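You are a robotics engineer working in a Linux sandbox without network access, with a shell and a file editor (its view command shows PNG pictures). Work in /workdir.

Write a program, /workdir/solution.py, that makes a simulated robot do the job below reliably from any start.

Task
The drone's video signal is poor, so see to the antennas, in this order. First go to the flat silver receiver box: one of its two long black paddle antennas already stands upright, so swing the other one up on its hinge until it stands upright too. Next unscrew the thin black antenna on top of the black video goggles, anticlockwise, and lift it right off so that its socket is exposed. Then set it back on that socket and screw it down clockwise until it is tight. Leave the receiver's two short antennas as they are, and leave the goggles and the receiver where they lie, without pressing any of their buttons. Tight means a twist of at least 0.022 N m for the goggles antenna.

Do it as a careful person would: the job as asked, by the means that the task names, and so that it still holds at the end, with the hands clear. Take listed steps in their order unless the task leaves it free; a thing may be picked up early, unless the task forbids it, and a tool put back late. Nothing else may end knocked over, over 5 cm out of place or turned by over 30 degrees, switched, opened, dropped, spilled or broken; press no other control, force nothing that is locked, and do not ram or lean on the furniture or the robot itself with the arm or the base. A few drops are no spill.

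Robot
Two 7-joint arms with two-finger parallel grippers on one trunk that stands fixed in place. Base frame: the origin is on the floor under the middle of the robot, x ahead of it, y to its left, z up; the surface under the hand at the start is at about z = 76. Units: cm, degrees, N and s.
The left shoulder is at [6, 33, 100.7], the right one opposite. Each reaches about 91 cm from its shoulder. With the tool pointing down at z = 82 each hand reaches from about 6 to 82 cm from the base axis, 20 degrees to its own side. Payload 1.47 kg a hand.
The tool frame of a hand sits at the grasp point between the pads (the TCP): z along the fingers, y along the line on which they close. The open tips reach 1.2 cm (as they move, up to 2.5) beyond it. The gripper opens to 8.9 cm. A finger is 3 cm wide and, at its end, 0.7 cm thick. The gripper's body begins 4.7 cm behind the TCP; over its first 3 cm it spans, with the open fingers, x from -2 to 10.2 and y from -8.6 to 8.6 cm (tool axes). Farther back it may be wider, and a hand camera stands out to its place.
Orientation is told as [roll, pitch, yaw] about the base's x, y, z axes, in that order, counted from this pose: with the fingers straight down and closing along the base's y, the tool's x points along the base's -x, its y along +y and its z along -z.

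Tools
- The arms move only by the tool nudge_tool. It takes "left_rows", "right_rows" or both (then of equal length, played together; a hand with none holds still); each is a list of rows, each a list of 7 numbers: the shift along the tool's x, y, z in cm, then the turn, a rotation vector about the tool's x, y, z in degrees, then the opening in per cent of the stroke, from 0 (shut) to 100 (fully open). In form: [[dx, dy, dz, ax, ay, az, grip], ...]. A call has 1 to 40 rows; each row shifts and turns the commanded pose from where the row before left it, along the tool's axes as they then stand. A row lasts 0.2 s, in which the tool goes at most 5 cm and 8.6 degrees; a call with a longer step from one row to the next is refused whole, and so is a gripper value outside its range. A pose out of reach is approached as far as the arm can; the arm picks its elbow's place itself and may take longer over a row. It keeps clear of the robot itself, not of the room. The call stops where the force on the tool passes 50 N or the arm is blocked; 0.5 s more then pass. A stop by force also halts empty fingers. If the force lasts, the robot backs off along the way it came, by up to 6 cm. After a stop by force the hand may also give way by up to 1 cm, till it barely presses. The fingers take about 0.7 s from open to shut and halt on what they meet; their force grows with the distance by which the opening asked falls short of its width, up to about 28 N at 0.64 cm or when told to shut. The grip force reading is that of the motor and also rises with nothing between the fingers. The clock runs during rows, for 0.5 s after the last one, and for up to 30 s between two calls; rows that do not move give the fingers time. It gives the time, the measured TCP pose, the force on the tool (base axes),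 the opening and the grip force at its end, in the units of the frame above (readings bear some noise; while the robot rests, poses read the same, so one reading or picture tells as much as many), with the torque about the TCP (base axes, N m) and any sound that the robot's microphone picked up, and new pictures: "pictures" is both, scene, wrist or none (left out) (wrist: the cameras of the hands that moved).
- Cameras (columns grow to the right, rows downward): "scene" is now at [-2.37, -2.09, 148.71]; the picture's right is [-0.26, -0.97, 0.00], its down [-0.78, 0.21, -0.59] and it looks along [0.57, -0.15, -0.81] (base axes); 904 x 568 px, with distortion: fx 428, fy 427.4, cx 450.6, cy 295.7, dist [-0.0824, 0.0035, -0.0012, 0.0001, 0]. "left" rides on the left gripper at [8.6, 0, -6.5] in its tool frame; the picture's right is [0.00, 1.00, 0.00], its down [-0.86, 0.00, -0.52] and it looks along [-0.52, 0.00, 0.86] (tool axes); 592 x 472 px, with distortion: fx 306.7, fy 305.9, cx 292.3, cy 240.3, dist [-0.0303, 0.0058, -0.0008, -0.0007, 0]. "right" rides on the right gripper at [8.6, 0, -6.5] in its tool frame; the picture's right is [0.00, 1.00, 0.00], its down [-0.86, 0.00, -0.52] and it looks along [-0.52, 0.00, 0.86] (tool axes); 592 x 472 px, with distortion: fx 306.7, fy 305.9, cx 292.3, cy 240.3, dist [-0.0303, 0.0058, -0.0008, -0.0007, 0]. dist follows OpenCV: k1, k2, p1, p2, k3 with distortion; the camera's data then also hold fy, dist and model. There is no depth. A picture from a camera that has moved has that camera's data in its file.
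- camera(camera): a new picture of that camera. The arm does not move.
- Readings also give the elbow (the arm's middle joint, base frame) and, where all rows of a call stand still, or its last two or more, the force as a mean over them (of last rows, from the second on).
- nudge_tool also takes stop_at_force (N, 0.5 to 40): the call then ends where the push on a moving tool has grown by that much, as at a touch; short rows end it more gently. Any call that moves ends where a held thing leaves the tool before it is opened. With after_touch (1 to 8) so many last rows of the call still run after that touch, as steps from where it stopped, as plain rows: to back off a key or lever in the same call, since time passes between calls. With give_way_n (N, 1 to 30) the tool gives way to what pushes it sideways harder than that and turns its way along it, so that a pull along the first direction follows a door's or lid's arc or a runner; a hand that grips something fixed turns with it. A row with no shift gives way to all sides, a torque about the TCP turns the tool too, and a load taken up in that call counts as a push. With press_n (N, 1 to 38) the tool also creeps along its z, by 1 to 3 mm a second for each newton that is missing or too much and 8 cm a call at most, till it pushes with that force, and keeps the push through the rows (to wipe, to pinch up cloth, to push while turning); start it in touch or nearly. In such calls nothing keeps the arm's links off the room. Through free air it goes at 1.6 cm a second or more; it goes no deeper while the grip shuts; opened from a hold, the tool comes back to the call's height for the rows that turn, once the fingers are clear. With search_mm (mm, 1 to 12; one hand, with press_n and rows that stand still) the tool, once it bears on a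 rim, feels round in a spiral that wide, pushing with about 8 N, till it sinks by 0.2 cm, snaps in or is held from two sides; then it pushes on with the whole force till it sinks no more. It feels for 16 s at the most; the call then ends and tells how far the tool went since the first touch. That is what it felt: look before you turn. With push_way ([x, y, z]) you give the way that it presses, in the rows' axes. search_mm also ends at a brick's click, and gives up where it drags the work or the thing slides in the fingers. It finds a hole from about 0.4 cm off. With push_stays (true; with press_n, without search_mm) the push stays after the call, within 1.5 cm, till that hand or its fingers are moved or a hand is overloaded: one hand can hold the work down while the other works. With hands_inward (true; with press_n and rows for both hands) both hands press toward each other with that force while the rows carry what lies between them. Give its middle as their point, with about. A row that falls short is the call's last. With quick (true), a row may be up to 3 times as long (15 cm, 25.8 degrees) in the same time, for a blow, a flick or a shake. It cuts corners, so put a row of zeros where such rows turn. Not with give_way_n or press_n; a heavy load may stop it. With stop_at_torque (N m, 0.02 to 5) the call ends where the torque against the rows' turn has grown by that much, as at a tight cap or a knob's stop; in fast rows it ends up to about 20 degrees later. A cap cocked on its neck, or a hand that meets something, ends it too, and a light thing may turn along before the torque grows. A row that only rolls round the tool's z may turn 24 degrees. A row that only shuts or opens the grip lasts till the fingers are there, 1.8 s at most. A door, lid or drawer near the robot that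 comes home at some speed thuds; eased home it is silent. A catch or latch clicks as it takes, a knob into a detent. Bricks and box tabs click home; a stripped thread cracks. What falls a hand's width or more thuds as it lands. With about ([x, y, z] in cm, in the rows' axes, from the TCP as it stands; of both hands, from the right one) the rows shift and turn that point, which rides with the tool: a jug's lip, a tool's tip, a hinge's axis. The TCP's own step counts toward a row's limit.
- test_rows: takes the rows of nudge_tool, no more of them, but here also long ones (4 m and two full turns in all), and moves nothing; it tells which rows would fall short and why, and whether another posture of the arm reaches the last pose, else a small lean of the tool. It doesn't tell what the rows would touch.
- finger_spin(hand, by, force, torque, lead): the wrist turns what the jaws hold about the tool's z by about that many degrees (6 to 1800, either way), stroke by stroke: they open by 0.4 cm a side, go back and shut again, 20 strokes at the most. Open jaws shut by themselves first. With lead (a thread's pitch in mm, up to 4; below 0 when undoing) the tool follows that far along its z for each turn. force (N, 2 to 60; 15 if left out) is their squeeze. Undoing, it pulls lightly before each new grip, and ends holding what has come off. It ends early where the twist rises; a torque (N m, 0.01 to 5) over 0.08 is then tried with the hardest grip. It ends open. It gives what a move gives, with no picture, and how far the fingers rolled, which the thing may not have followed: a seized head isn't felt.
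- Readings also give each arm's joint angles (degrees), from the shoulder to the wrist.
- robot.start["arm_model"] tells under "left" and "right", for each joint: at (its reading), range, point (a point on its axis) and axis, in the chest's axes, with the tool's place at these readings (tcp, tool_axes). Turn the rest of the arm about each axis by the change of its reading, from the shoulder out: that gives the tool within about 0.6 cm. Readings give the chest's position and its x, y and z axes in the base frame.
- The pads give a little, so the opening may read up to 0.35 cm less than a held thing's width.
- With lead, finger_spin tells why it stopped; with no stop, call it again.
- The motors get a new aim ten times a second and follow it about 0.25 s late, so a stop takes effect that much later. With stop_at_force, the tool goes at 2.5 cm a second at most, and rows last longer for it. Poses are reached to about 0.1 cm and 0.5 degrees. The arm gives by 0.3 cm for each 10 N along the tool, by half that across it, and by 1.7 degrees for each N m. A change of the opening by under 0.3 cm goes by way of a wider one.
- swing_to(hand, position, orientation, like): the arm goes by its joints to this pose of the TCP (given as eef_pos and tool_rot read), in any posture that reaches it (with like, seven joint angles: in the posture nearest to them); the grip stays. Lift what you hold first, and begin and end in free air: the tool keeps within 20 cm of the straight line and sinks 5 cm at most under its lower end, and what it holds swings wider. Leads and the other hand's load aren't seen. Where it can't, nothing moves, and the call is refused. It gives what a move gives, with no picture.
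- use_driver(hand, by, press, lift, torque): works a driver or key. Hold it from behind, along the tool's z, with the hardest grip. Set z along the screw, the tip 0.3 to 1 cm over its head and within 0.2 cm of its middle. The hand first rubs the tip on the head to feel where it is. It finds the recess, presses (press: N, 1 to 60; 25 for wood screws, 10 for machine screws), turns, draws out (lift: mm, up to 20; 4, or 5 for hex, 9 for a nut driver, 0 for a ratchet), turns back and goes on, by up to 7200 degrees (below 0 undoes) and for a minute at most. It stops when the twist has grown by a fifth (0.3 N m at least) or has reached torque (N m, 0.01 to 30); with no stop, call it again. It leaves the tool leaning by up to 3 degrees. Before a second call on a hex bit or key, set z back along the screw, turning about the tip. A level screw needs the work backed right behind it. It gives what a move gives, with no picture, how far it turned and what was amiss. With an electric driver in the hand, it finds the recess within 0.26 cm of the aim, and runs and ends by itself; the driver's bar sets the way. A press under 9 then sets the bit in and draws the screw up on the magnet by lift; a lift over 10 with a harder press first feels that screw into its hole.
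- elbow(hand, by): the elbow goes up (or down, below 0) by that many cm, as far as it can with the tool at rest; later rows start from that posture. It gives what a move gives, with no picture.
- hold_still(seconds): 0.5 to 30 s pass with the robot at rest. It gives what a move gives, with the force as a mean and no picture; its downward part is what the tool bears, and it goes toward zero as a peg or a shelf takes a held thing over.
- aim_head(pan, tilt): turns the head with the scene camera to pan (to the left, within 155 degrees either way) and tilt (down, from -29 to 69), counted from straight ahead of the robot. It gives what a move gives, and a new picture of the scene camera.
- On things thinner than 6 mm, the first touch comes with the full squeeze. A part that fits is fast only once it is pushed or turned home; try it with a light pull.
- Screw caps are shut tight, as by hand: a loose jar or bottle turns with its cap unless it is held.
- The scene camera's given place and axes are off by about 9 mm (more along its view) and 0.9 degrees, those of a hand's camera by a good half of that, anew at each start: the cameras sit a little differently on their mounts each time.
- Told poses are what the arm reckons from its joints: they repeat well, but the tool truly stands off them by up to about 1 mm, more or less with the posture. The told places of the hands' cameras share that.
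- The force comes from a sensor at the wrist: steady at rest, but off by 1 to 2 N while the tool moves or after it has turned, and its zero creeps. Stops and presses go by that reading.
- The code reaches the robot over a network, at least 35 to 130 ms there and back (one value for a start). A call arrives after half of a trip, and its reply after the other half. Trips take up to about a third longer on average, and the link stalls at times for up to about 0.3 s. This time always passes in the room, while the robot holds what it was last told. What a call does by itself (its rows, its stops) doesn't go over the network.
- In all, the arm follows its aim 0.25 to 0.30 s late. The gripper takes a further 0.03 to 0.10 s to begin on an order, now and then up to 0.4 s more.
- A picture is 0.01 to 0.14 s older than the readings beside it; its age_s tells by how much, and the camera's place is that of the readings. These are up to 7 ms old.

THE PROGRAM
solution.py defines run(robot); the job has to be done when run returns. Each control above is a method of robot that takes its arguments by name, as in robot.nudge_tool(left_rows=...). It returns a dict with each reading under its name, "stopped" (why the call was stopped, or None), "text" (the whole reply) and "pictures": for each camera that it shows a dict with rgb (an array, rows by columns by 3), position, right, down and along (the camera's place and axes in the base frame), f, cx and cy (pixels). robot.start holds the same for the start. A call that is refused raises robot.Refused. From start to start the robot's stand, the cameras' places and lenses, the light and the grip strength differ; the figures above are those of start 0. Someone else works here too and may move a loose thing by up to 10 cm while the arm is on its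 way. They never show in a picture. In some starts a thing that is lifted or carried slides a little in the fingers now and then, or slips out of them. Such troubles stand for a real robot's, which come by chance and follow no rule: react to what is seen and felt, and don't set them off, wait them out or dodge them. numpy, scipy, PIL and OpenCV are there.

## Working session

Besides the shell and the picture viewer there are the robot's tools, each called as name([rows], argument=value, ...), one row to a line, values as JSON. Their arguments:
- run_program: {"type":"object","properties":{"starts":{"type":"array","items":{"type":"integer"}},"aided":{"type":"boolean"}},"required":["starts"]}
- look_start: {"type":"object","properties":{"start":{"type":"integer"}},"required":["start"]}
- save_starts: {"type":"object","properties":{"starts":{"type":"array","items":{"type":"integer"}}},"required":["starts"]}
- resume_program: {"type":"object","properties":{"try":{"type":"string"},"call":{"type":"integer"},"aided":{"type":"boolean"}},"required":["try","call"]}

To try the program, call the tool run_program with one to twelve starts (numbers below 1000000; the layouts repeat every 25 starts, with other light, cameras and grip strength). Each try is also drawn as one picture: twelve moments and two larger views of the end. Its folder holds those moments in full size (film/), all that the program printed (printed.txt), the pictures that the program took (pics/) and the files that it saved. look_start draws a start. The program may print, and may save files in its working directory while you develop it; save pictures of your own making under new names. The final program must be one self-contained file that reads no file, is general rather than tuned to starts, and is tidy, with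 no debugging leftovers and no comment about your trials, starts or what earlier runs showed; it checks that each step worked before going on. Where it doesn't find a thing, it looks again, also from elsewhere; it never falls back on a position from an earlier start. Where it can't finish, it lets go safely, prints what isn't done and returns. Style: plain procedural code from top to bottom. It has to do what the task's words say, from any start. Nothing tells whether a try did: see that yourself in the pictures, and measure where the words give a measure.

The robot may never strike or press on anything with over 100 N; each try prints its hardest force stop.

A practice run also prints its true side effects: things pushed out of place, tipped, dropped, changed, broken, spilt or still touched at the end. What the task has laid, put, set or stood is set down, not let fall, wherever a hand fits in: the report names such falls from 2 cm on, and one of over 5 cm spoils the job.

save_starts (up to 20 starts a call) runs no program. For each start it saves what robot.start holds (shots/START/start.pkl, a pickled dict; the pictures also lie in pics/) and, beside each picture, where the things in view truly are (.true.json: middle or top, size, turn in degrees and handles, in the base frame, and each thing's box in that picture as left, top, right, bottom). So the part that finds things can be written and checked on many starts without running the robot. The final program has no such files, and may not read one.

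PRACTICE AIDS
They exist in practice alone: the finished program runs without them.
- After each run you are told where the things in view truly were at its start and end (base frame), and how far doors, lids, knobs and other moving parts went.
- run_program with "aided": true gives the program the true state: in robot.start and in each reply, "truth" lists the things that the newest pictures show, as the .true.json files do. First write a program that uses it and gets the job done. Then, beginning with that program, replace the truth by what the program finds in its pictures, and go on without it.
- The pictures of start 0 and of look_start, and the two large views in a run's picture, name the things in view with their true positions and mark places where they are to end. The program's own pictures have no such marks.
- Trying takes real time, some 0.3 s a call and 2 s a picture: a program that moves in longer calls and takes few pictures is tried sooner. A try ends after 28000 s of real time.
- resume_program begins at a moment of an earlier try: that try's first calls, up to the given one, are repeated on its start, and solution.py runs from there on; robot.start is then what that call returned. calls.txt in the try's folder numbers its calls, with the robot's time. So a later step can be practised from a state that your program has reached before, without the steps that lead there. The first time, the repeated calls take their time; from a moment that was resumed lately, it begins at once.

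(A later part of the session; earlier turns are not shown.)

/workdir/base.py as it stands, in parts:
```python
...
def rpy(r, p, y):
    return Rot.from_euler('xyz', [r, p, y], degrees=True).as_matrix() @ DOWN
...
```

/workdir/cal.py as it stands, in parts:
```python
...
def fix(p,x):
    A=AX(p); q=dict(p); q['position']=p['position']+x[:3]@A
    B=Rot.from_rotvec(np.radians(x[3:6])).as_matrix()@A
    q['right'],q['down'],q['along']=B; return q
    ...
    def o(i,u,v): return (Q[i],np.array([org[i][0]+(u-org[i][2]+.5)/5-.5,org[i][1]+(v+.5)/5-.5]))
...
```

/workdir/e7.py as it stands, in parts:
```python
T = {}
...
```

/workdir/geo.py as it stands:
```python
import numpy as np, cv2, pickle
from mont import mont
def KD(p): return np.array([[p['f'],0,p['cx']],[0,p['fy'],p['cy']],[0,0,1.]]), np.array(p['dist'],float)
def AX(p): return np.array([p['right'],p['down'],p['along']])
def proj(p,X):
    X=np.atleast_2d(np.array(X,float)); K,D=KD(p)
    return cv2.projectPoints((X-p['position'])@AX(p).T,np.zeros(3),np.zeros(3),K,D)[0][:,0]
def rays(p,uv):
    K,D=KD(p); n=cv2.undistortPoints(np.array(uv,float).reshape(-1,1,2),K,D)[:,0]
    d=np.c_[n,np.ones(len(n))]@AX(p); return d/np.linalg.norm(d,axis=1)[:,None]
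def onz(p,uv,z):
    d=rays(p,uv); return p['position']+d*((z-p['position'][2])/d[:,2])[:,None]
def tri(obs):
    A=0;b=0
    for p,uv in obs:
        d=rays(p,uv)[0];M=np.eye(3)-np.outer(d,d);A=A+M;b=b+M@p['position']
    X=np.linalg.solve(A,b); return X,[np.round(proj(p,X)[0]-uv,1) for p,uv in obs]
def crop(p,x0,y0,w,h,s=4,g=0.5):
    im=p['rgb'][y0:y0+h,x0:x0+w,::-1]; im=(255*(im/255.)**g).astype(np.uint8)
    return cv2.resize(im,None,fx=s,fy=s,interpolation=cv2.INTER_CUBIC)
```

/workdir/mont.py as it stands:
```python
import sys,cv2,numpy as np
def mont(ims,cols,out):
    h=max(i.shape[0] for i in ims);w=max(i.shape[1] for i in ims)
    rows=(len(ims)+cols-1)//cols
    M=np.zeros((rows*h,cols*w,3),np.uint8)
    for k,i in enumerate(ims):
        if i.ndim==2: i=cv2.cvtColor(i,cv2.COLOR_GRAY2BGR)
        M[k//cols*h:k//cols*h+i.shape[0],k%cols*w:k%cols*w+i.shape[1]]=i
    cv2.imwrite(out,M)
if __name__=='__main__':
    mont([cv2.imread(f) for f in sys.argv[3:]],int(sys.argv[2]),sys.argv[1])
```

View /workdir/v/a.png

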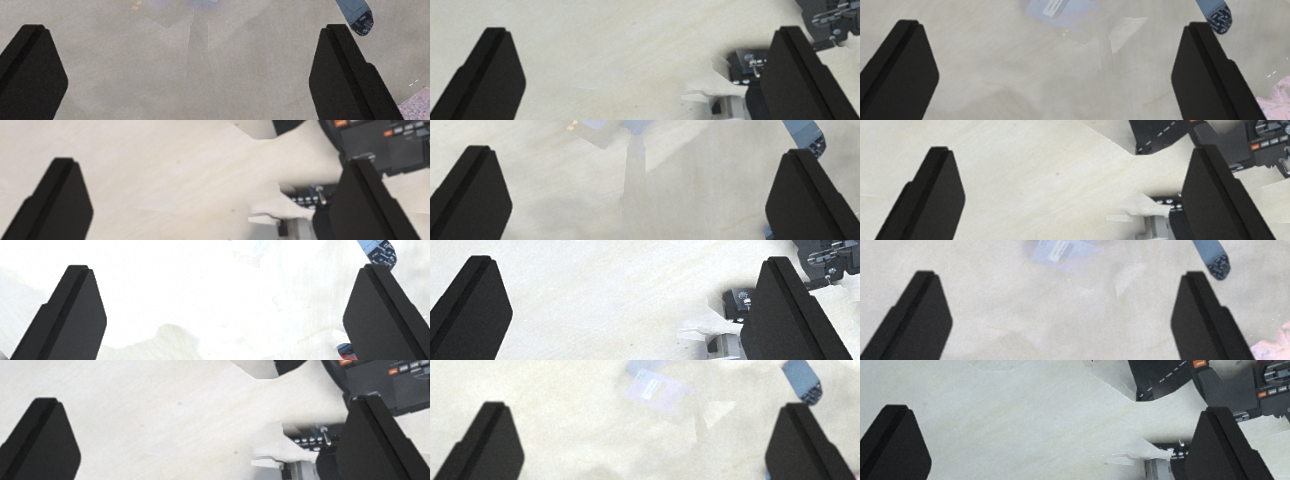

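```bash
cd /workdir; cat > fc.py <<'E'
from geo import *
from scipy import ndimage as ndi
from scipy.optimize import least_squares
from cal import fix
from base import rpy
def tip_corner(grey):
    """outer corner of the left fingertip"""
    x0,y0=50,270
    g=ndi.gaussian_filter(grey[y0:385,x0:250].astype(float),.7)
    level=np.mean(np.percentile(g,[5,75]))
    lab,n=ndi.label(g<level)
    low=np.bincount(lab[-1],minlength=n+1)[1:]
    if not n or not low.any(): return None
    m=lab==low.argmax()+1
    top=np.flatnonzero(m.sum(1)>=8)[0]
    if top<4 or top>75: return None
    rows=np.arange(top+4,top+24)
    c=m[rows].argmax(1)
    if c.min()<1 or not 14<m[top+3].sum()<38: return None
    e=c-(level-g[rows,c])/(g[rows,c-1]-g[rows,c])
    line=np.polyfit(rows,e,1)
    cols=int(np.polyval(line,top))+np.arange(4,12)
    r=m[:,cols].argmax(0)
    t=r-(level-g[r,cols])/(g[r-1,cols]-g[r,cols])
    if np.std(e-np.polyval(line,rows))>.3 or t.std()>.4 or not -.8<line[0]<-.2: return None
    return np.array([x0+np.polyval(line,t.mean()),y0+t.mean()])
def corners(pics):
    g=np.max([p['rgb'].mean(2) for p in pics],0)
    a,b=tip_corner(g),tip_corner(g[:,::-1])
    if a is None or b is None: return None
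    return np.array([a,[g.shape[1]-1-b[0],b[1]]])
NOM=dict(position=np.array([8.6,0,-6.5]),right=np.array([0,1.,0]),down=np.array([-.8551,0,-.5185]),along=np.array([-.5185,0,.8551]))
def mount(pic,uv,C,rot=(0,0)):
    X=np.array([C*[1,-1,1],C]); p={**pic,**NOM}
    f=lambda v:np.r_[v[:3],rot,v[3]]
    return f(least_squares(lambda v:(proj(fix(p,f(v)),X)-uv).ravel(),np.zeros(4)).x)
def load(s): return pickle.load(open(f'runs/008_start{s}/shots.pkl','rb'))
def rect(p,o,yaw,z,xr,yr,res):
    u,v=np.meshgrid(np.arange(*xr,res),np.arange(*yr,res),indexing='ij')
    c,s=np.cos(np.radians(yaw)),np.sin(np.radians(yaw))
    X=np.stack([o[0]+c*u-s*v,o[1]+s*u+c*v,u*0+z],-1)
    m=proj(p,X.reshape(-1,3)).reshape(*u.shape,2).astype(np.float32)
    return cv2.remap(p['rgb'],m,None,cv2.INTER_CUBIC)
if __name__=='__main__':
    Cs=[];U={}
    for s in range(1,7):
        S=load(s)
        for c in ('left','right'):
            P=[x['pic'] for x in S if x['cam']==c and x['tag']!='pre']
            uv=corners(P); U[s,c]=uv
            if uv is None: print(s,c,None); continue
            p={**P[0],**NOM}; d=rays(p,uv); d/=(d@p['along'])[:,None]; k=2*5.13/(d[1,1]-d[0,1]); X=p['position']+k*d
            Cs.append(X.mean(0)); print(s,c,uv.round(1).tolist(),X.mean(0).round(2))
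    print(np.mean(Cs,0),np.std(Cs,0))
    S=load(1)
    for x in S:
        h=x['cam'];R=rpy(*x['r'][h+'_tool_rot']);print((R.T@(x['pic']['position']-x['r'][h+'_eef_pos'])).round(2),(R.T@x['pic']['along']).round(4))
    C=np.mean(Cs,0);C[1]=5.13
    S=load(3);ims=[]
    for x in S:
        if x['tag'] in('in90','in180','in270','in330'):
            p=fix(x['pic'],mount(x['pic'],U[3,'right'],C))
            im=rect(p,(58.6,-26.8),11,84.2,(-2,2),(-11,3.5),.0125)
            ims.append((255*(im[::-1,::-1,::-1]/255)**.6).astype(np.uint8))
    mont(ims,1,'v/a.png')
E
python3 fc.py
```

```text
1 left [[102.9, 304.1], [425.5, 303.6]] [ 1.86 -0.9   0.71]
1 right [[135.7, 306.9], [448.7, 305.5]] [1.58 0.   0.89]
2 left None
2 right [[133.6, 317.1], [448.4, 318.3]] [ 1.3  -0.04  0.65]
3 left None
3 right [[150.4, 306.2], [434.5, 303.6]] [0.9  0.01 1.68]
4 left None
4 right [[120.0, 295.1], [436.9, 296.1]] [ 1.96 -0.45  0.98]
5 left [[136.3, 310.3], [423.0, 310.7]] [ 0.8  -0.45  1.5 ]
5 right [[114.5, 317.2], [458.4, 314.5]] [ 1.97 -0.17  0.06]
6 left None
6 right [[104.5, 324.1], [447.3, 325.9]] [ 1.72 -0.49 -0.06]
[ 1.51199874 -0.31144764  0.80260691] [0.43410357 0.29892805 0.57317721]
[ 8.57 -0.03 -6.43] [-5.175e-01  2.000e-04  8.556e-01]
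[ 8.43  0.01 -6.38] [-5.176e-01  1.000e-04  8.557e-01]
[ 8.49 -0.01 -6.39] [-0.5177  0.0009  0.8556]
[ 8.52  0.16 -6.42] [-0.5166  0.001   0.8562]
[ 8.48  0.02 -6.36] [-5.167e-01  4.000e-04  8.562e-01]
[ 8.5  -0.   -6.32] [-0.5185  0.0009  0.8551]
[ 8.61 -0.07 -6.45] [-5.172e-01  3.000e-04  8.559e-01]
[ 8.63 -0.08 -6.41] [-5.175e-01  7.000e-04  8.557e-01]
[ 8.54 -0.   -6.44] [-5.169e-01  6.000e-04  8.561e-01]
[ 8.56 -0.02 -6.45] [-5.174e-01  8.000e-04  8.557e-01]
[ 8.6   0.05 -6.43] [-5.172e-01  6.000e-04  8.558e-01]
[ 8.7   0.03 -6.43] [-5.163e-01  8.000e-04  8.564e-01]
[ 8.69 -0.03 -6.44] [-0.5174  0.0009  0.8558]
```

View /workdir/v/a.png

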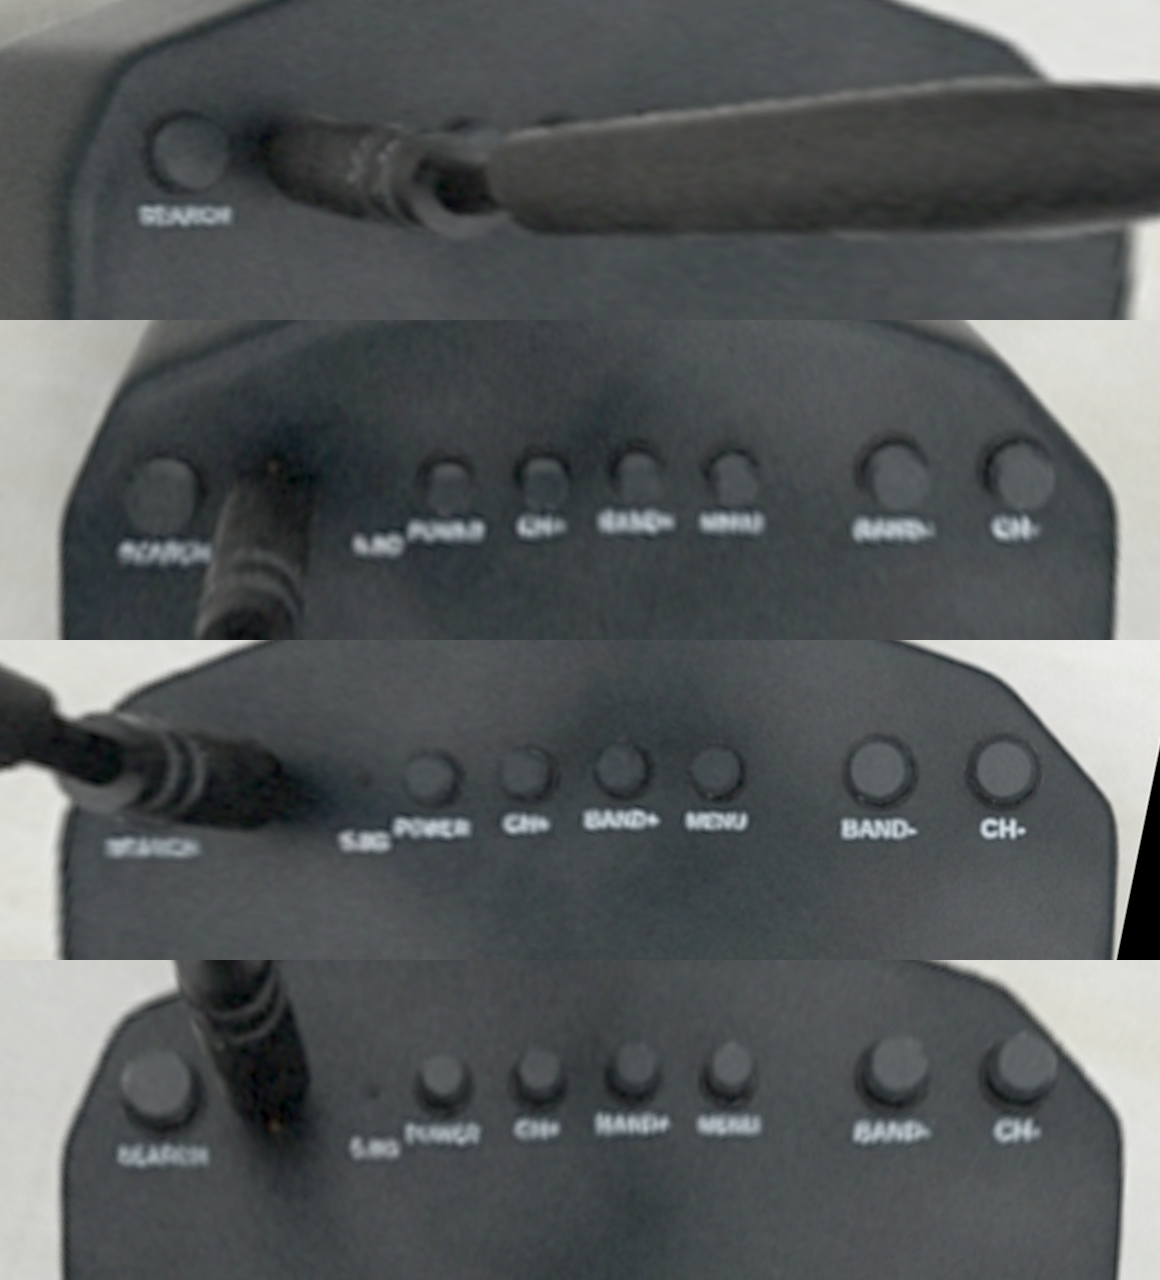

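```bash
cd /workdir; cat > ba.py <<'E'
from fc import *
def placed(x,m):
    h=x['cam'];R=rpy(*x['r'][h+'_tool_rot']);q=fix({**x['pic'],**NOM},m)
    for k in('right','down','along','position'): q[k]=R@q[k]
    q['position']=q['position']+x['r'][h+'_eef_pos']; return q
def tru(S,n): return [t for x in S for t in x['truth'] if t['name']==n][0]
if __name__=='__main__':
  px=np.array([[165,228],[374,208],[441,192],[536,188],[630,184],[726,184],[888,191],[1012,191]])
  L=np.c_[2-px[:,1]*.0125,3.5-px[:,0]*.0125,np.full(8,84.1)]; LEN=np.array([1.15,.62,.94,.58,.94,.76,.94,.56])
  C=np.array([1.35,5.13,.9])
  obs=[];D={}
  def W(L,g):
    c,s=np.cos(np.radians(g[2])),np.sin(np.radians(g[2]));return np.c_[g[0]+c*L[:,0]-s*L[:,1],g[1]+s*L[:,0]+c*L[:,1],L[:,2]]
  for s in range(1,7):
    S=load(s);X=[x for x in S if x['cam']=='right'];uv=corners([x['pic'] for x in X]);m=mount(X[0]['pic'],uv,C)
    g=np.r_[np.array(tru(S,'goggles antenna')['centre'][:2])+[-.5,-.2],11];D[s]=(uv,g,m,X)
    for x in X[1:]:
        p=placed(x,m);G=x['pic']['rgb'].mean(2).astype(np.float32);th=cv2.morphologyEx(cv2.GaussianBlur(G,(0,0),1),cv2.MORPH_TOPHAT,np.ones((13,13)))
        e=proj(p,W(L,g));pk=np.median([th[int(v)-4:int(v)+5,int(u)-4:int(u)+5].max() for u,v in e]); pk=max(pk,30)
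        lab,n=ndi.label(th>pk*.5);cs=np.array(ndi.center_of_mass(lab>0,lab,range(1,n+1)))[:,::-1]
        for k in range(8):
            j=np.linalg.norm(cs-e[k],axis=1).argmin()
            if np.linalg.norm(cs[j]-e[k])>8: continue
            Q=onz(p,np.argwhere(lab==j+1)[:,::-1],84.1);t=Q@[-.19,.98,0]
            if abs(np.ptp(t)-LEN[k]+.04)>.13: continue
            q=Q.mean(0);q+=np.array([-.19,.98,0])*((t.max()+t.min())/2-t.mean())
            obs.append((s,x,k,proj(p,q)[0]))
  print(len(obs))
  def un(v): return v[:3],v[3:27].reshape(8,3),v[27:63].reshape(6,6),v[63:].reshape(6,3)
  def res(v):
    C,L,M,dg=un(v);o=[];cache={}
    for s,x,k,uv in obs:
        if id(x) not in cache: cache[id(x)]=proj(placed(x,M[s-1]),W(L,D[s][1])+dg[s-1])
        o.append(cache[id(x)][k]-uv)
    for s in D: o.append(3*(proj(fix({**D[s][3][0]['pic'],**NOM},M[s-1]),[C*[1,-1,1],C])-D[s][0]).ravel())
    return np.concatenate(o+[dg.ravel()*10,M.ravel()])
  r=least_squares(res,np.r_[C,L.ravel(),np.ravel([D[s][2] for s in D]),np.zeros(18)],loss='soft_l1')
  np.set_printoptions(precision=3,suppress=True)
  for a in un(r.x): print(a)
  e=r.fun[:2*len(obs)];print(e.std(),r.fun[2*len(obs):][:24]/3)
  C,L,M,dg=un(r.x)
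  ims=[]
  for s in (3,6):
    for x in D[s][3][4:]:
        p=placed(x,M[s-1]);g=D[s][1];R=rpy(*x['r']['right_tool_rot'])
        u,v=np.meshgrid(np.arange(-2,2,.01*2),np.arange(93,83.5,-.01*1))
        X=np.r_[g[:2],0]+dg[s-1]+u[...,None]*R[:,1]+v[...,None]*[0,0,1]
        im=cv2.remap(p['rgb'],proj(p,X.reshape(-1,3)).reshape(*u.shape,2).astype(np.float32),None,cv2.INTER_CUBIC)
        im=np.ascontiguousarray(255*(im[...,::-1]/255)**.45).astype(np.uint8);im[:,100]=(0,0,255);im[::100,95:105]=(0,255,0);ims.append(im)
  mont(ims,8,'v/a.png')
E
python3 ba.py
```

```text
122
[1.471 5.139 1.029]
[[-0.672  1.352 84.342]
 [-0.58  -1.248 84.349]
 [-0.403 -2.065 84.346]
 [-0.349 -3.208 84.347]
 [-0.293 -4.357 84.342]
 [-0.306 -5.523 84.346]
 [-0.39  -7.475 84.335]
 [-0.351 -9.192 84.161]]
[[ 0.085  0.044  0.15  -0.131  0.342 -0.306]
 [-0.078 -0.279  0.201 -0.372 -0.453  0.346]
 [-0.161 -0.074 -0.887 -0.414 -0.711 -0.346]
 [ 0.412  0.407  0.271 -0.108 -0.151  0.176]
 [ 0.218  0.03   1.047 -0.647  0.125 -0.495]
 [ 0.453 -0.273  1.019 -0.551 -0.126  0.323]]
[[-0.017  0.027 -0.002]
 [ 0.02   0.017 -0.008]
 [ 0.028 -0.028  0.043]
 [-0.028  0.034 -0.032]
 [ 0.059 -0.057  0.019]
 [-0.064  0.001 -0.017]]
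0.6619518537228037 [ 0.004 -0.041 -0.025  0.024  0.019  0.022  0.008 -0.021 -0.052  0.009
 -0.044  0.007 -0.03   0.038 -0.044  0.016 -0.047  0.039  0.023 -0.097
  0.031 -0.03   0.002  0.037]
```

View /workdir/v/a.png

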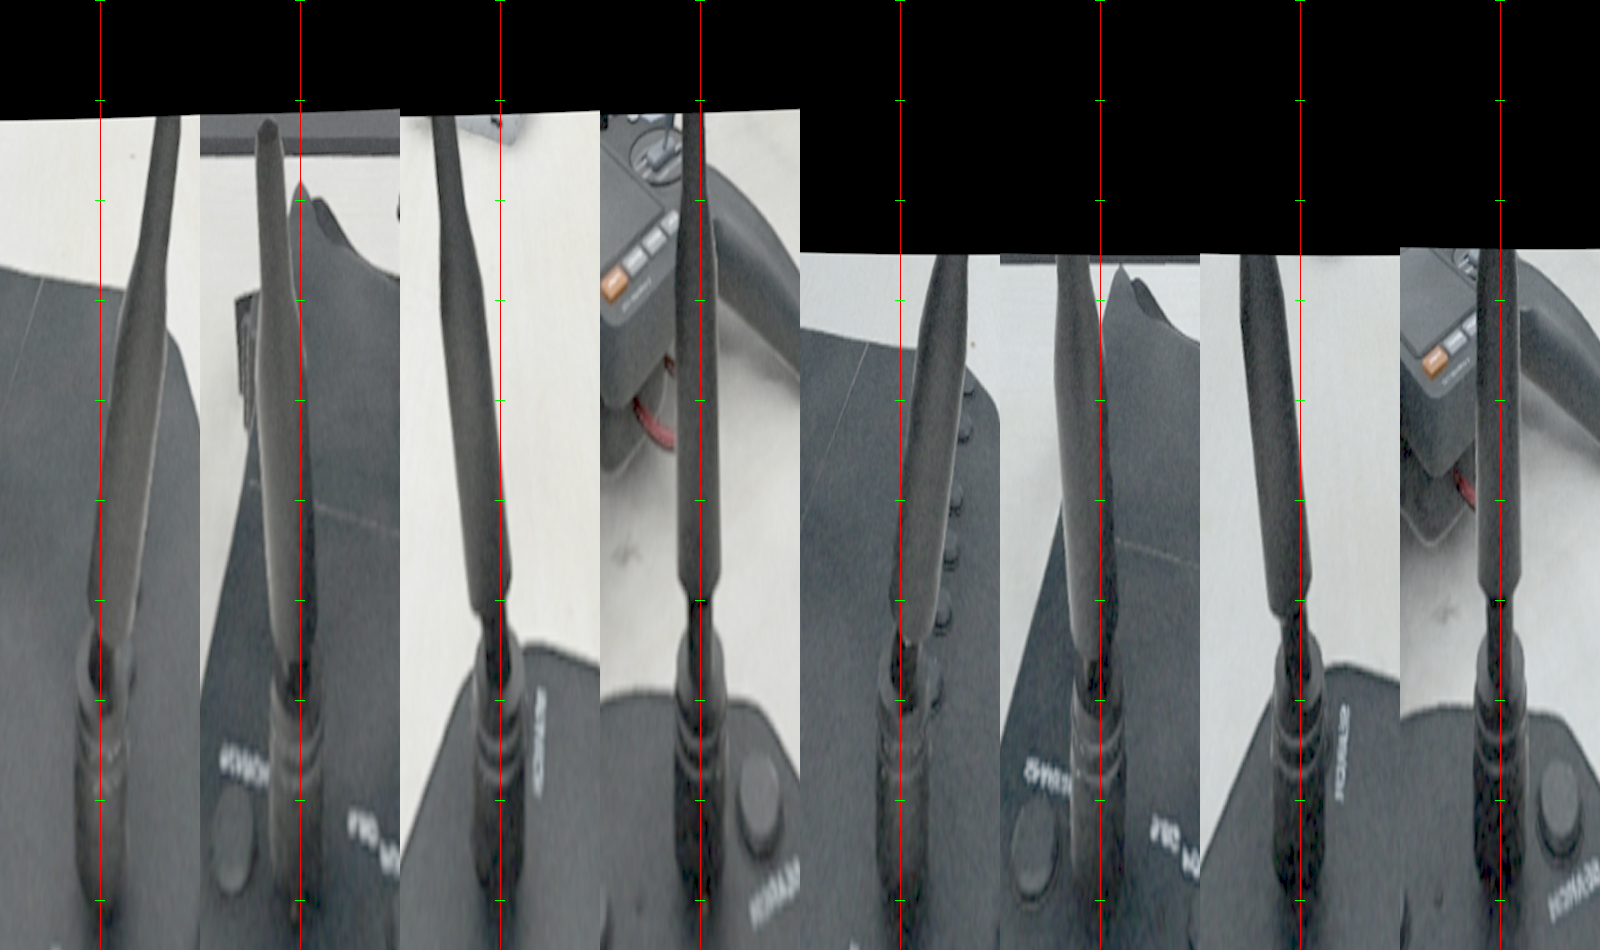

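```bash
cd /workdir && ls && cat base.py && cat geo.py && cat fc.py && cat ba.py && cat cal.py
```

```text
ba.py
base.py
cal.py
cal0.pkl
e1.py
e2.py
e3.py
e4.py
e5.py
e6.py
e7.py
fc.py
geo.py
mont.py
pics
pq.py
pr.sh
runs
shots
solution.py
start0
v
import numpy as np, cv2, pickle
from scipy.spatial.transform import Rotation as Rot
DOWN = np.diag([-1.0, 1.0, -1.0])
UP = np.array([0, 0, 1.0])
S = {}
def unit(v):
    v = np.asarray(v, float); return v / np.linalg.norm(v)
def rpy(r, p, y):
    return Rot.from_euler('xyz', [r, p, y], degrees=True).as_matrix() @ DOWN
def to_rpy(R):
    return Rot.from_matrix(R @ DOWN).as_euler('xyz', degrees=True)
def pose(h):
    r = S['r']; return np.array(r[h + '_eef_pos']), rpy(*r[h + '_tool_rot'])
def note(r):
    S['r'] = r; return r
def show(h, tag=''):
    r = S['r']
    print(tag, 't', r['clock'], 'p', r[h+'_eef_pos'], 'r', r[h+'_tool_rot'], 'F', r[h+'_ft_force'], 'M', r[h+'_moment'], 'w', r[h+'_width'], 'g', r[h+'_grip_force'], 'j7', r[h+'_joint angles'][6], 'stop', r['stopped'], [l for l in r['text'].split('\n') if not l.startswith(('left_', 'right_', 'chest', 'clock', 'head'))])
def rows_through(h, poses, grip, step=4.0, turn=8.0):
    p, R = S.get(h) or pose(h); rows = []
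    for q, Q in poses:
        rv = Rot.from_matrix(R.T @ Q).as_rotvec()
        n = int(max(1, np.ceil(np.linalg.norm(q - p) / step), np.ceil(np.degrees(np.linalg.norm(rv)) / turn)))
        for k in range(n):
            Rk = R @ Rot.from_rotvec(rv * k / n).as_matrix()
            rows.append([float(x) for x in [*(Rk.T @ (q - p) / n), *np.degrees(rv / n), grip]])
        p, R = np.array(q, float), Q
    S[h] = p, R
    return rows
def go(robot, h, poses, grip, step=4.0, turn=8.0, still=0, **kw):
    rows = rows_through(h, [(np.array(p, float), R) for p, R in poses], grip, step, turn) + [[0]*6+[grip]]*still
    for i in range(0, len(rows), 40):
        r = note(robot.nudge_tool(**{h + '_rows': rows[i:i + 40]}, **kw))
        if r['stopped'] or 'out of reach' in r['text']:
            S[h] = None; break
    return r
SH = []
def snap(robot, c, tag=''):
    r = robot.camera(camera=c)
    SH.append(dict(tag=tag, cam=c, pic=r['pictures'][c], truth=r.get('truth'), r={k: v for k, v in S['r'].items() if k not in ('pictures', 'truth', 'arm_model')}))
    pickle.dump(SH, open('shots.pkl', 'wb'))
    return r['pictures'][c]
CAM = np.array([8.6, 0, -6.5]); LOOK = np.array([-0.5185, 0, 0.855])
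def view(target, R, dist):
    return np.array(target) - R @ (CAM + LOOK * dist), R
def truth(robot, name):
    t = robot.start['truth']
    t = t['things'] if isinstance(t, dict) else t
    return [x for x in t if x['name'] == name][0]
def turn(axis, deg): return Rot.from_rotvec(unit(axis) * np.radians(deg)).as_matrix()
def frame(z, y):
    z = unit(z); y = unit(y - z * (y @ z)); return np.column_stack([np.cross(y, z), y, z])
def pct(w): return float(np.clip(w / 8.87 * 100, 0, 100))
def tr(robot, r, names):
    for t in r['truth']:
        if any(n in t['name'] for n in names): print('   T', {k: v for k, v in t.items() if k not in ('box', 'handles', 'moves', 'shut_open')})
import numpy as np, cv2, pickle
from mont import mont
def KD(p): return np.array([[p['f'],0,p['cx']],[0,p['fy'],p['cy']],[0,0,1.]]), np.array(p['dist'],float)
def AX(p): return np.array([p['right'],p['down'],p['along']])
def proj(p,X):
    X=np.atleast_2d(np.array(X,float)); K,D=KD(p)
    return cv2.projectPoints((X-p['position'])@AX(p).T,np.zeros(3),np.zeros(3),K,D)[0][:,0]
def rays(p,uv):
    K,D=KD(p); n=cv2.undistortPoints(np.array(uv,float).reshape(-1,1,2),K,D)[:,0]
    d=np.c_[n,np.ones(len(n))]@AX(p); return d/np.linalg.norm(d,axis=1)[:,None]
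def onz(p,uv,z):
    d=rays(p,uv); return p['position']+d*((z-p['position'][2])/d[:,2])[:,None]
def tri(obs):
    A=0;b=0
    for p,uv in obs:
        d=rays(p,uv)[0];M=np.eye(3)-np.outer(d,d);A=A+M;b=b+M@p['position']
    X=np.linalg.solve(A,b); return X,[np.round(proj(p,X)[0]-uv,1) for p,uv in obs]
def crop(p,x0,y0,w,h,s=4,g=0.5):
    im=p['rgb'][y0:y0+h,x0:x0+w,::-1]; im=(255*(im/255.)**g).astype(np.uint8)
    return cv2.resize(im,None,fx=s,fy=s,interpolation=cv2.INTER_CUBIC)
from geo import *
from scipy import ndimage as ndi
from scipy.optimize import least_squares
from cal import fix
from base import rpy
def tip_corner(grey):
    """outer corner of the left fingertip"""
    x0,y0=50,270
    g=ndi.gaussian_filter(grey[y0:385,x0:250].astype(float),.7)
    level=np.mean(np.percentile(g,[5,75]))
    lab,n=ndi.label(g<level)
    low=np.bincount(lab[-1],minlength=n+1)[1:]
    if not n or not low.any(): return None
    m=lab==low.argmax()+1
    top=np.flatnonzero(m.sum(1)>=8)[0]
    if top<4 or top>75: return None
    rows=np.arange(top+4,top+24)
    c=m[rows].argmax(1)
    if c.min()<1 or not 14<m[top+3].sum()<38: return None
    e=c-(level-g[rows,c])/(g[rows,c-1]-g[rows,c])
    line=np.polyfit(rows,e,1)
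    cols=int(np.polyval(line,top))+np.arange(4,12)
    r=m[:,cols].argmax(0)
    t=r-(level-g[r,cols])/(g[r-1,cols]-g[r,cols])
    if np.std(e-np.polyval(line,rows))>.3 or t.std()>.4 or not -.8<line[0]<-.2: return None
    return np.array([x0+np.polyval(line,t.mean()),y0+t.mean()])
def corners(pics):
    g=np.max([p['rgb'].mean(2) for p in pics],0)
    a,b=tip_corner(g),tip_corner(g[:,::-1])
    if a is None or b is None: return None
    return np.array([a,[g.shape[1]-1-b[0],b[1]]])
NOM=dict(position=np.array([8.6,0,-6.5]),right=np.array([0,1.,0]),down=np.array([-.8551,0,-.5185]),along=np.array([-.5185,0,.8551]))
def mount(pic,uv,C,rot=(0,0)):
    X=np.array([C*[1,-1,1],C]); p={**pic,**NOM}
    f=lambda v:np.r_[v[:3],rot,v[3]]
    return f(least_squares(lambda v:(proj(fix(p,f(v)),X)-uv).ravel(),np.zeros(4)).x)
def load(s): return pickle.load(open(f'runs/008_start{s}/shots.pkl','rb'))
def rect(p,o,yaw,z,xr,yr,res):
    u,v=np.meshgrid(np.arange(*xr,res),np.arange(*yr,res),indexing='ij')
    c,s=np.cos(np.radians(yaw)),np.sin(np.radians(yaw))
    X=np.stack([o[0]+c*u-s*v,o[1]+s*u+c*v,u*0+z],-1)
    m=proj(p,X.reshape(-1,3)).reshape(*u.shape,2).astype(np.float32)
    return cv2.remap(p['rgb'],m,None,cv2.INTER_CUBIC)
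if __name__=='__main__':
    Cs=[];U={}
    for s in range(1,7):
        S=load(s)
        for c in ('left','right'):
            P=[x['pic'] for x in S if x['cam']==c and x['tag']!='pre']
            uv=corners(P); U[s,c]=uv
            if uv is None: print(s,c,None); continue
            p={**P[0],**NOM}; d=rays(p,uv); d/=(d@p['along'])[:,None]; k=2*5.13/(d[1,1]-d[0,1]); X=p['position']+k*d
            Cs.append(X.mean(0)); print(s,c,uv.round(1).tolist(),X.mean(0).round(2))
    print(np.mean(Cs,0),np.std(Cs,0))
    S=load(1)
    for x in S:
        h=x['cam'];R=rpy(*x['r'][h+'_tool_rot']);print((R.T@(x['pic']['position']-x['r'][h+'_eef_pos'])).round(2),(R.T@x['pic']['along']).round(4))
    C=np.mean(Cs,0);C[1]=5.13
    S=load(3);ims=[]
    for x in S:
        if x['tag'] in('in90','in180','in270','in330'):
            p=fix(x['pic'],mount(x['pic'],U[3,'right'],C))
            im=rect(p,(58.6,-26.8),11,84.2,(-2,2),(-11,3.5),.0125)
            ims.append((255*(im[::-1,::-1,::-1]/255)**.6).astype(np.uint8))
    mont(ims,1,'v/a.png')
from fc import *
def placed(x,m):
    h=x['cam'];R=rpy(*x['r'][h+'_tool_rot']);q=fix({**x['pic'],**NOM},m)
    for k in('right','down','along','position'): q[k]=R@q[k]
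    q['position']=q['position']+x['r'][h+'_eef_pos']; return q
def tru(S,n): return [t for x in S for t in x['truth'] if t['name']==n][0]
if __name__=='__main__':
  px=np.array([[165,228],[374,208],[441,192],[536,188],[630,184],[726,184],[888,191],[1012,191]])
  L=np.c_[2-px[:,1]*.0125,3.5-px[:,0]*.0125,np.full(8,84.1)]; LEN=np.array([1.15,.62,.94,.58,.94,.76,.94,.56])
  C=np.array([1.35,5.13,.9])
  obs=[];D={}
  def W(L,g):
    c,s=np.cos(np.radians(g[2])),np.sin(np.radians(g[2]));return np.c_[g[0]+c*L[:,0]-s*L[:,1],g[1]+s*L[:,0]+c*L[:,1],L[:,2]]
  for s in range(1,7):
    S=load(s);X=[x for x in S if x['cam']=='right'];uv=corners([x['pic'] for x in X]);m=mount(X[0]['pic'],uv,C)
    g=np.r_[np.array(tru(S,'goggles antenna')['centre'][:2])+[-.5,-.2],11];D[s]=(uv,g,m,X)
    for x in X[1:]:
        p=placed(x,m);G=x['pic']['rgb'].mean(2).astype(np.float32);th=cv2.morphologyEx(cv2.GaussianBlur(G,(0,0),1),cv2.MORPH_TOPHAT,np.ones((13,13)))
        e=proj(p,W(L,g));pk=np.median([th[int(v)-4:int(v)+5,int(u)-4:int(u)+5].max() for u,v in e]); pk=max(pk,30)
        lab,n=ndi.label(th>pk*.5);cs=np.array(ndi.center_of_mass(lab>0,lab,range(1,n+1)))[:,::-1]
        for k in range(8):
            j=np.linalg.norm(cs-e[k],axis=1).argmin()
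            if np.linalg.norm(cs[j]-e[k])>8: continue
            Q=onz(p,np.argwhere(lab==j+1)[:,::-1],84.1);t=Q@[-.19,.98,0]
            if abs(np.ptp(t)-LEN[k]+.04)>.13: continue
            q=Q.mean(0);q+=np.array([-.19,.98,0])*((t.max()+t.min())/2-t.mean())
            obs.append((s,x,k,proj(p,q)[0]))
  print(len(obs))
  def un(v): return v[:3],v[3:27].reshape(8,3),v[27:63].reshape(6,6),v[63:].reshape(6,3)
  def res(v):
    C,L,M,dg=un(v);o=[];cache={}
    for s,x,k,uv in obs:
        if id(x) not in cache: cache[id(x)]=proj(placed(x,M[s-1]),W(L,D[s][1])+dg[s-1])
        o.append(cache[id(x)][k]-uv)
    for s in D: o.append(3*(proj(fix({**D[s][3][0]['pic'],**NOM},M[s-1]),[C*[1,-1,1],C])-D[s][0]).ravel())
    return np.concatenate(o+[dg.ravel()*10,M.ravel()])
  r=least_squares(res,np.r_[C,L.ravel(),np.ravel([D[s][2] for s in D]),np.zeros(18)],loss='soft_l1')
  np.set_printoptions(precision=3,suppress=True)
  for a in un(r.x): print(a)
  e=r.fun[:2*len(obs)];print(e.std(),r.fun[2*len(obs):][:24]/3)
  C,L,M,dg=un(r.x)
  ims=[]
  for s in (3,6):
    for x in D[s][3][4:]:
        p=placed(x,M[s-1]);g=D[s][1];R=rpy(*x['r']['right_tool_rot'])
        u,v=np.meshgrid(np.arange(-2,2,.01*2),np.arange(93,83.5,-.01*1))
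        X=np.r_[g[:2],0]+dg[s-1]+u[...,None]*R[:,1]+v[...,None]*[0,0,1]
        im=cv2.remap(p['rgb'],proj(p,X.reshape(-1,3)).reshape(*u.shape,2).astype(np.float32),None,cv2.INTER_CUBIC)
        im=np.ascontiguousarray(255*(im[...,::-1]/255)**.45).astype(np.uint8);im[:,100]=(0,0,255);im[::100,95:105]=(0,255,0);ims.append(im)
  mont(ims,8,'v/a.png')
from geo import *
from scipy.optimize import least_squares
from scipy.spatial.transform import Rotation as Rot
def fix(p,x):
    A=AX(p); q=dict(p); q['position']=p['position']+x[:3]@A
    B=Rot.from_rotvec(np.radians(x[3:6])).as_matrix()@A
    q['right'],q['down'],q['along']=B; return q
def feats(p):
    g=cv2.cvtColor(p['rgb'],cv2.COLOR_RGB2GRAY); g=(255*(g/255.)**.6).astype(np.uint8)
    k,d=cv2.SIFT_create(contrastThreshold=0.02,enable_precise_upscale=True).detectAndCompute(g,None)
    return np.array([a.pt for a in k]),d
def calib(P,verbose=True):
    F=[feats(p) for p in P]; M=[]
    for i in range(len(P)):
        for j in range(i):
            m=[a for a,b in cv2.BFMatcher().knnMatch(F[i][1],F[j][1],k=2) if a.distance<.8*b.distance]
            if not m: continue
            u=F[i][0][[a.queryIdx for a in m]];v=F[j][0][[a.trainIdx for a in m]]
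            k=np.linalg.norm(u-v,axis=1)>4
            if k.sum(): M.append((i,j,u[k],v[k]))
    def res(x):
        Q=[fix(p,x) for p in P]; o=[]
        for i,j,u,v in M:
            a=rays(Q[i],u);b=rays(Q[j],v);t=Q[i]['position']-Q[j]['position'];t/=np.linalg.norm(t)
            o.append(306*np.sum(np.cross(t,a)*b,1)/np.sqrt(np.sum(np.cross(t,a)**2+np.cross(t,b)**2,1)))
        return np.concatenate(o)
    x=np.zeros(6)
    for s in (5,2,.6):
        r=least_squares(res,x,loss='cauchy',f_scale=s);x=r.x
    e=res(x)
    if verbose: print('cal',x.round(3),len(e),(abs(e)<1).sum(),[(i,j,len(u)) for i,j,u,v in M])
    return x
if __name__=='__main__':
    S=pickle.load(open('runs/002_start0/shots.pkl','rb'))
    P=[s['pic'] for s in S]
    x=calib(P[:6]); Q=[fix(p,x) for p in P[:6]]
    calib([P[0],P[3],P[5]])
    org={1:(240,240,0),2:(240,230,550),4:(240,150,1100)}
    def o(i,u,v): return (Q[i],np.array([org[i][0]+(u-org[i][2]+.5)/5-.5,org[i][1]+(v+.5)/5-.5]))
    print('search',tri([o(1,380,90),o(2,762,78),o(4,1340,197)]))
    print('tip',tri([o(1,322,965),o(2,952,905),o(4,1462,880)]))
    print('barrel top',tri([o(1,250,222),o(2,757,300),o(4,1338,378)]))
    print('barrel foot',tri([o(1,248,110),o(2,763,190),o(4,1338,265)]))
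    print('whip foot',tri([o(1,256,290),o(2,775,355),o(4,1350,438)]))
    print('shoulder',tri([o(1,288,610),o(2,850,590),o(4,1405,665)]))
    print('neck',tri([o(1,300,700),o(2,880,690),o(4,1424,730)]))
    xl=calib(P[6:10]); pickle.dump((x,xl),open('cal0.pkl','wb'))
    mont([crop(P[6],120,100,310,320,3,1),crop(P[9],80,150,350,320,3,.7)],2,'v/a.png')
```

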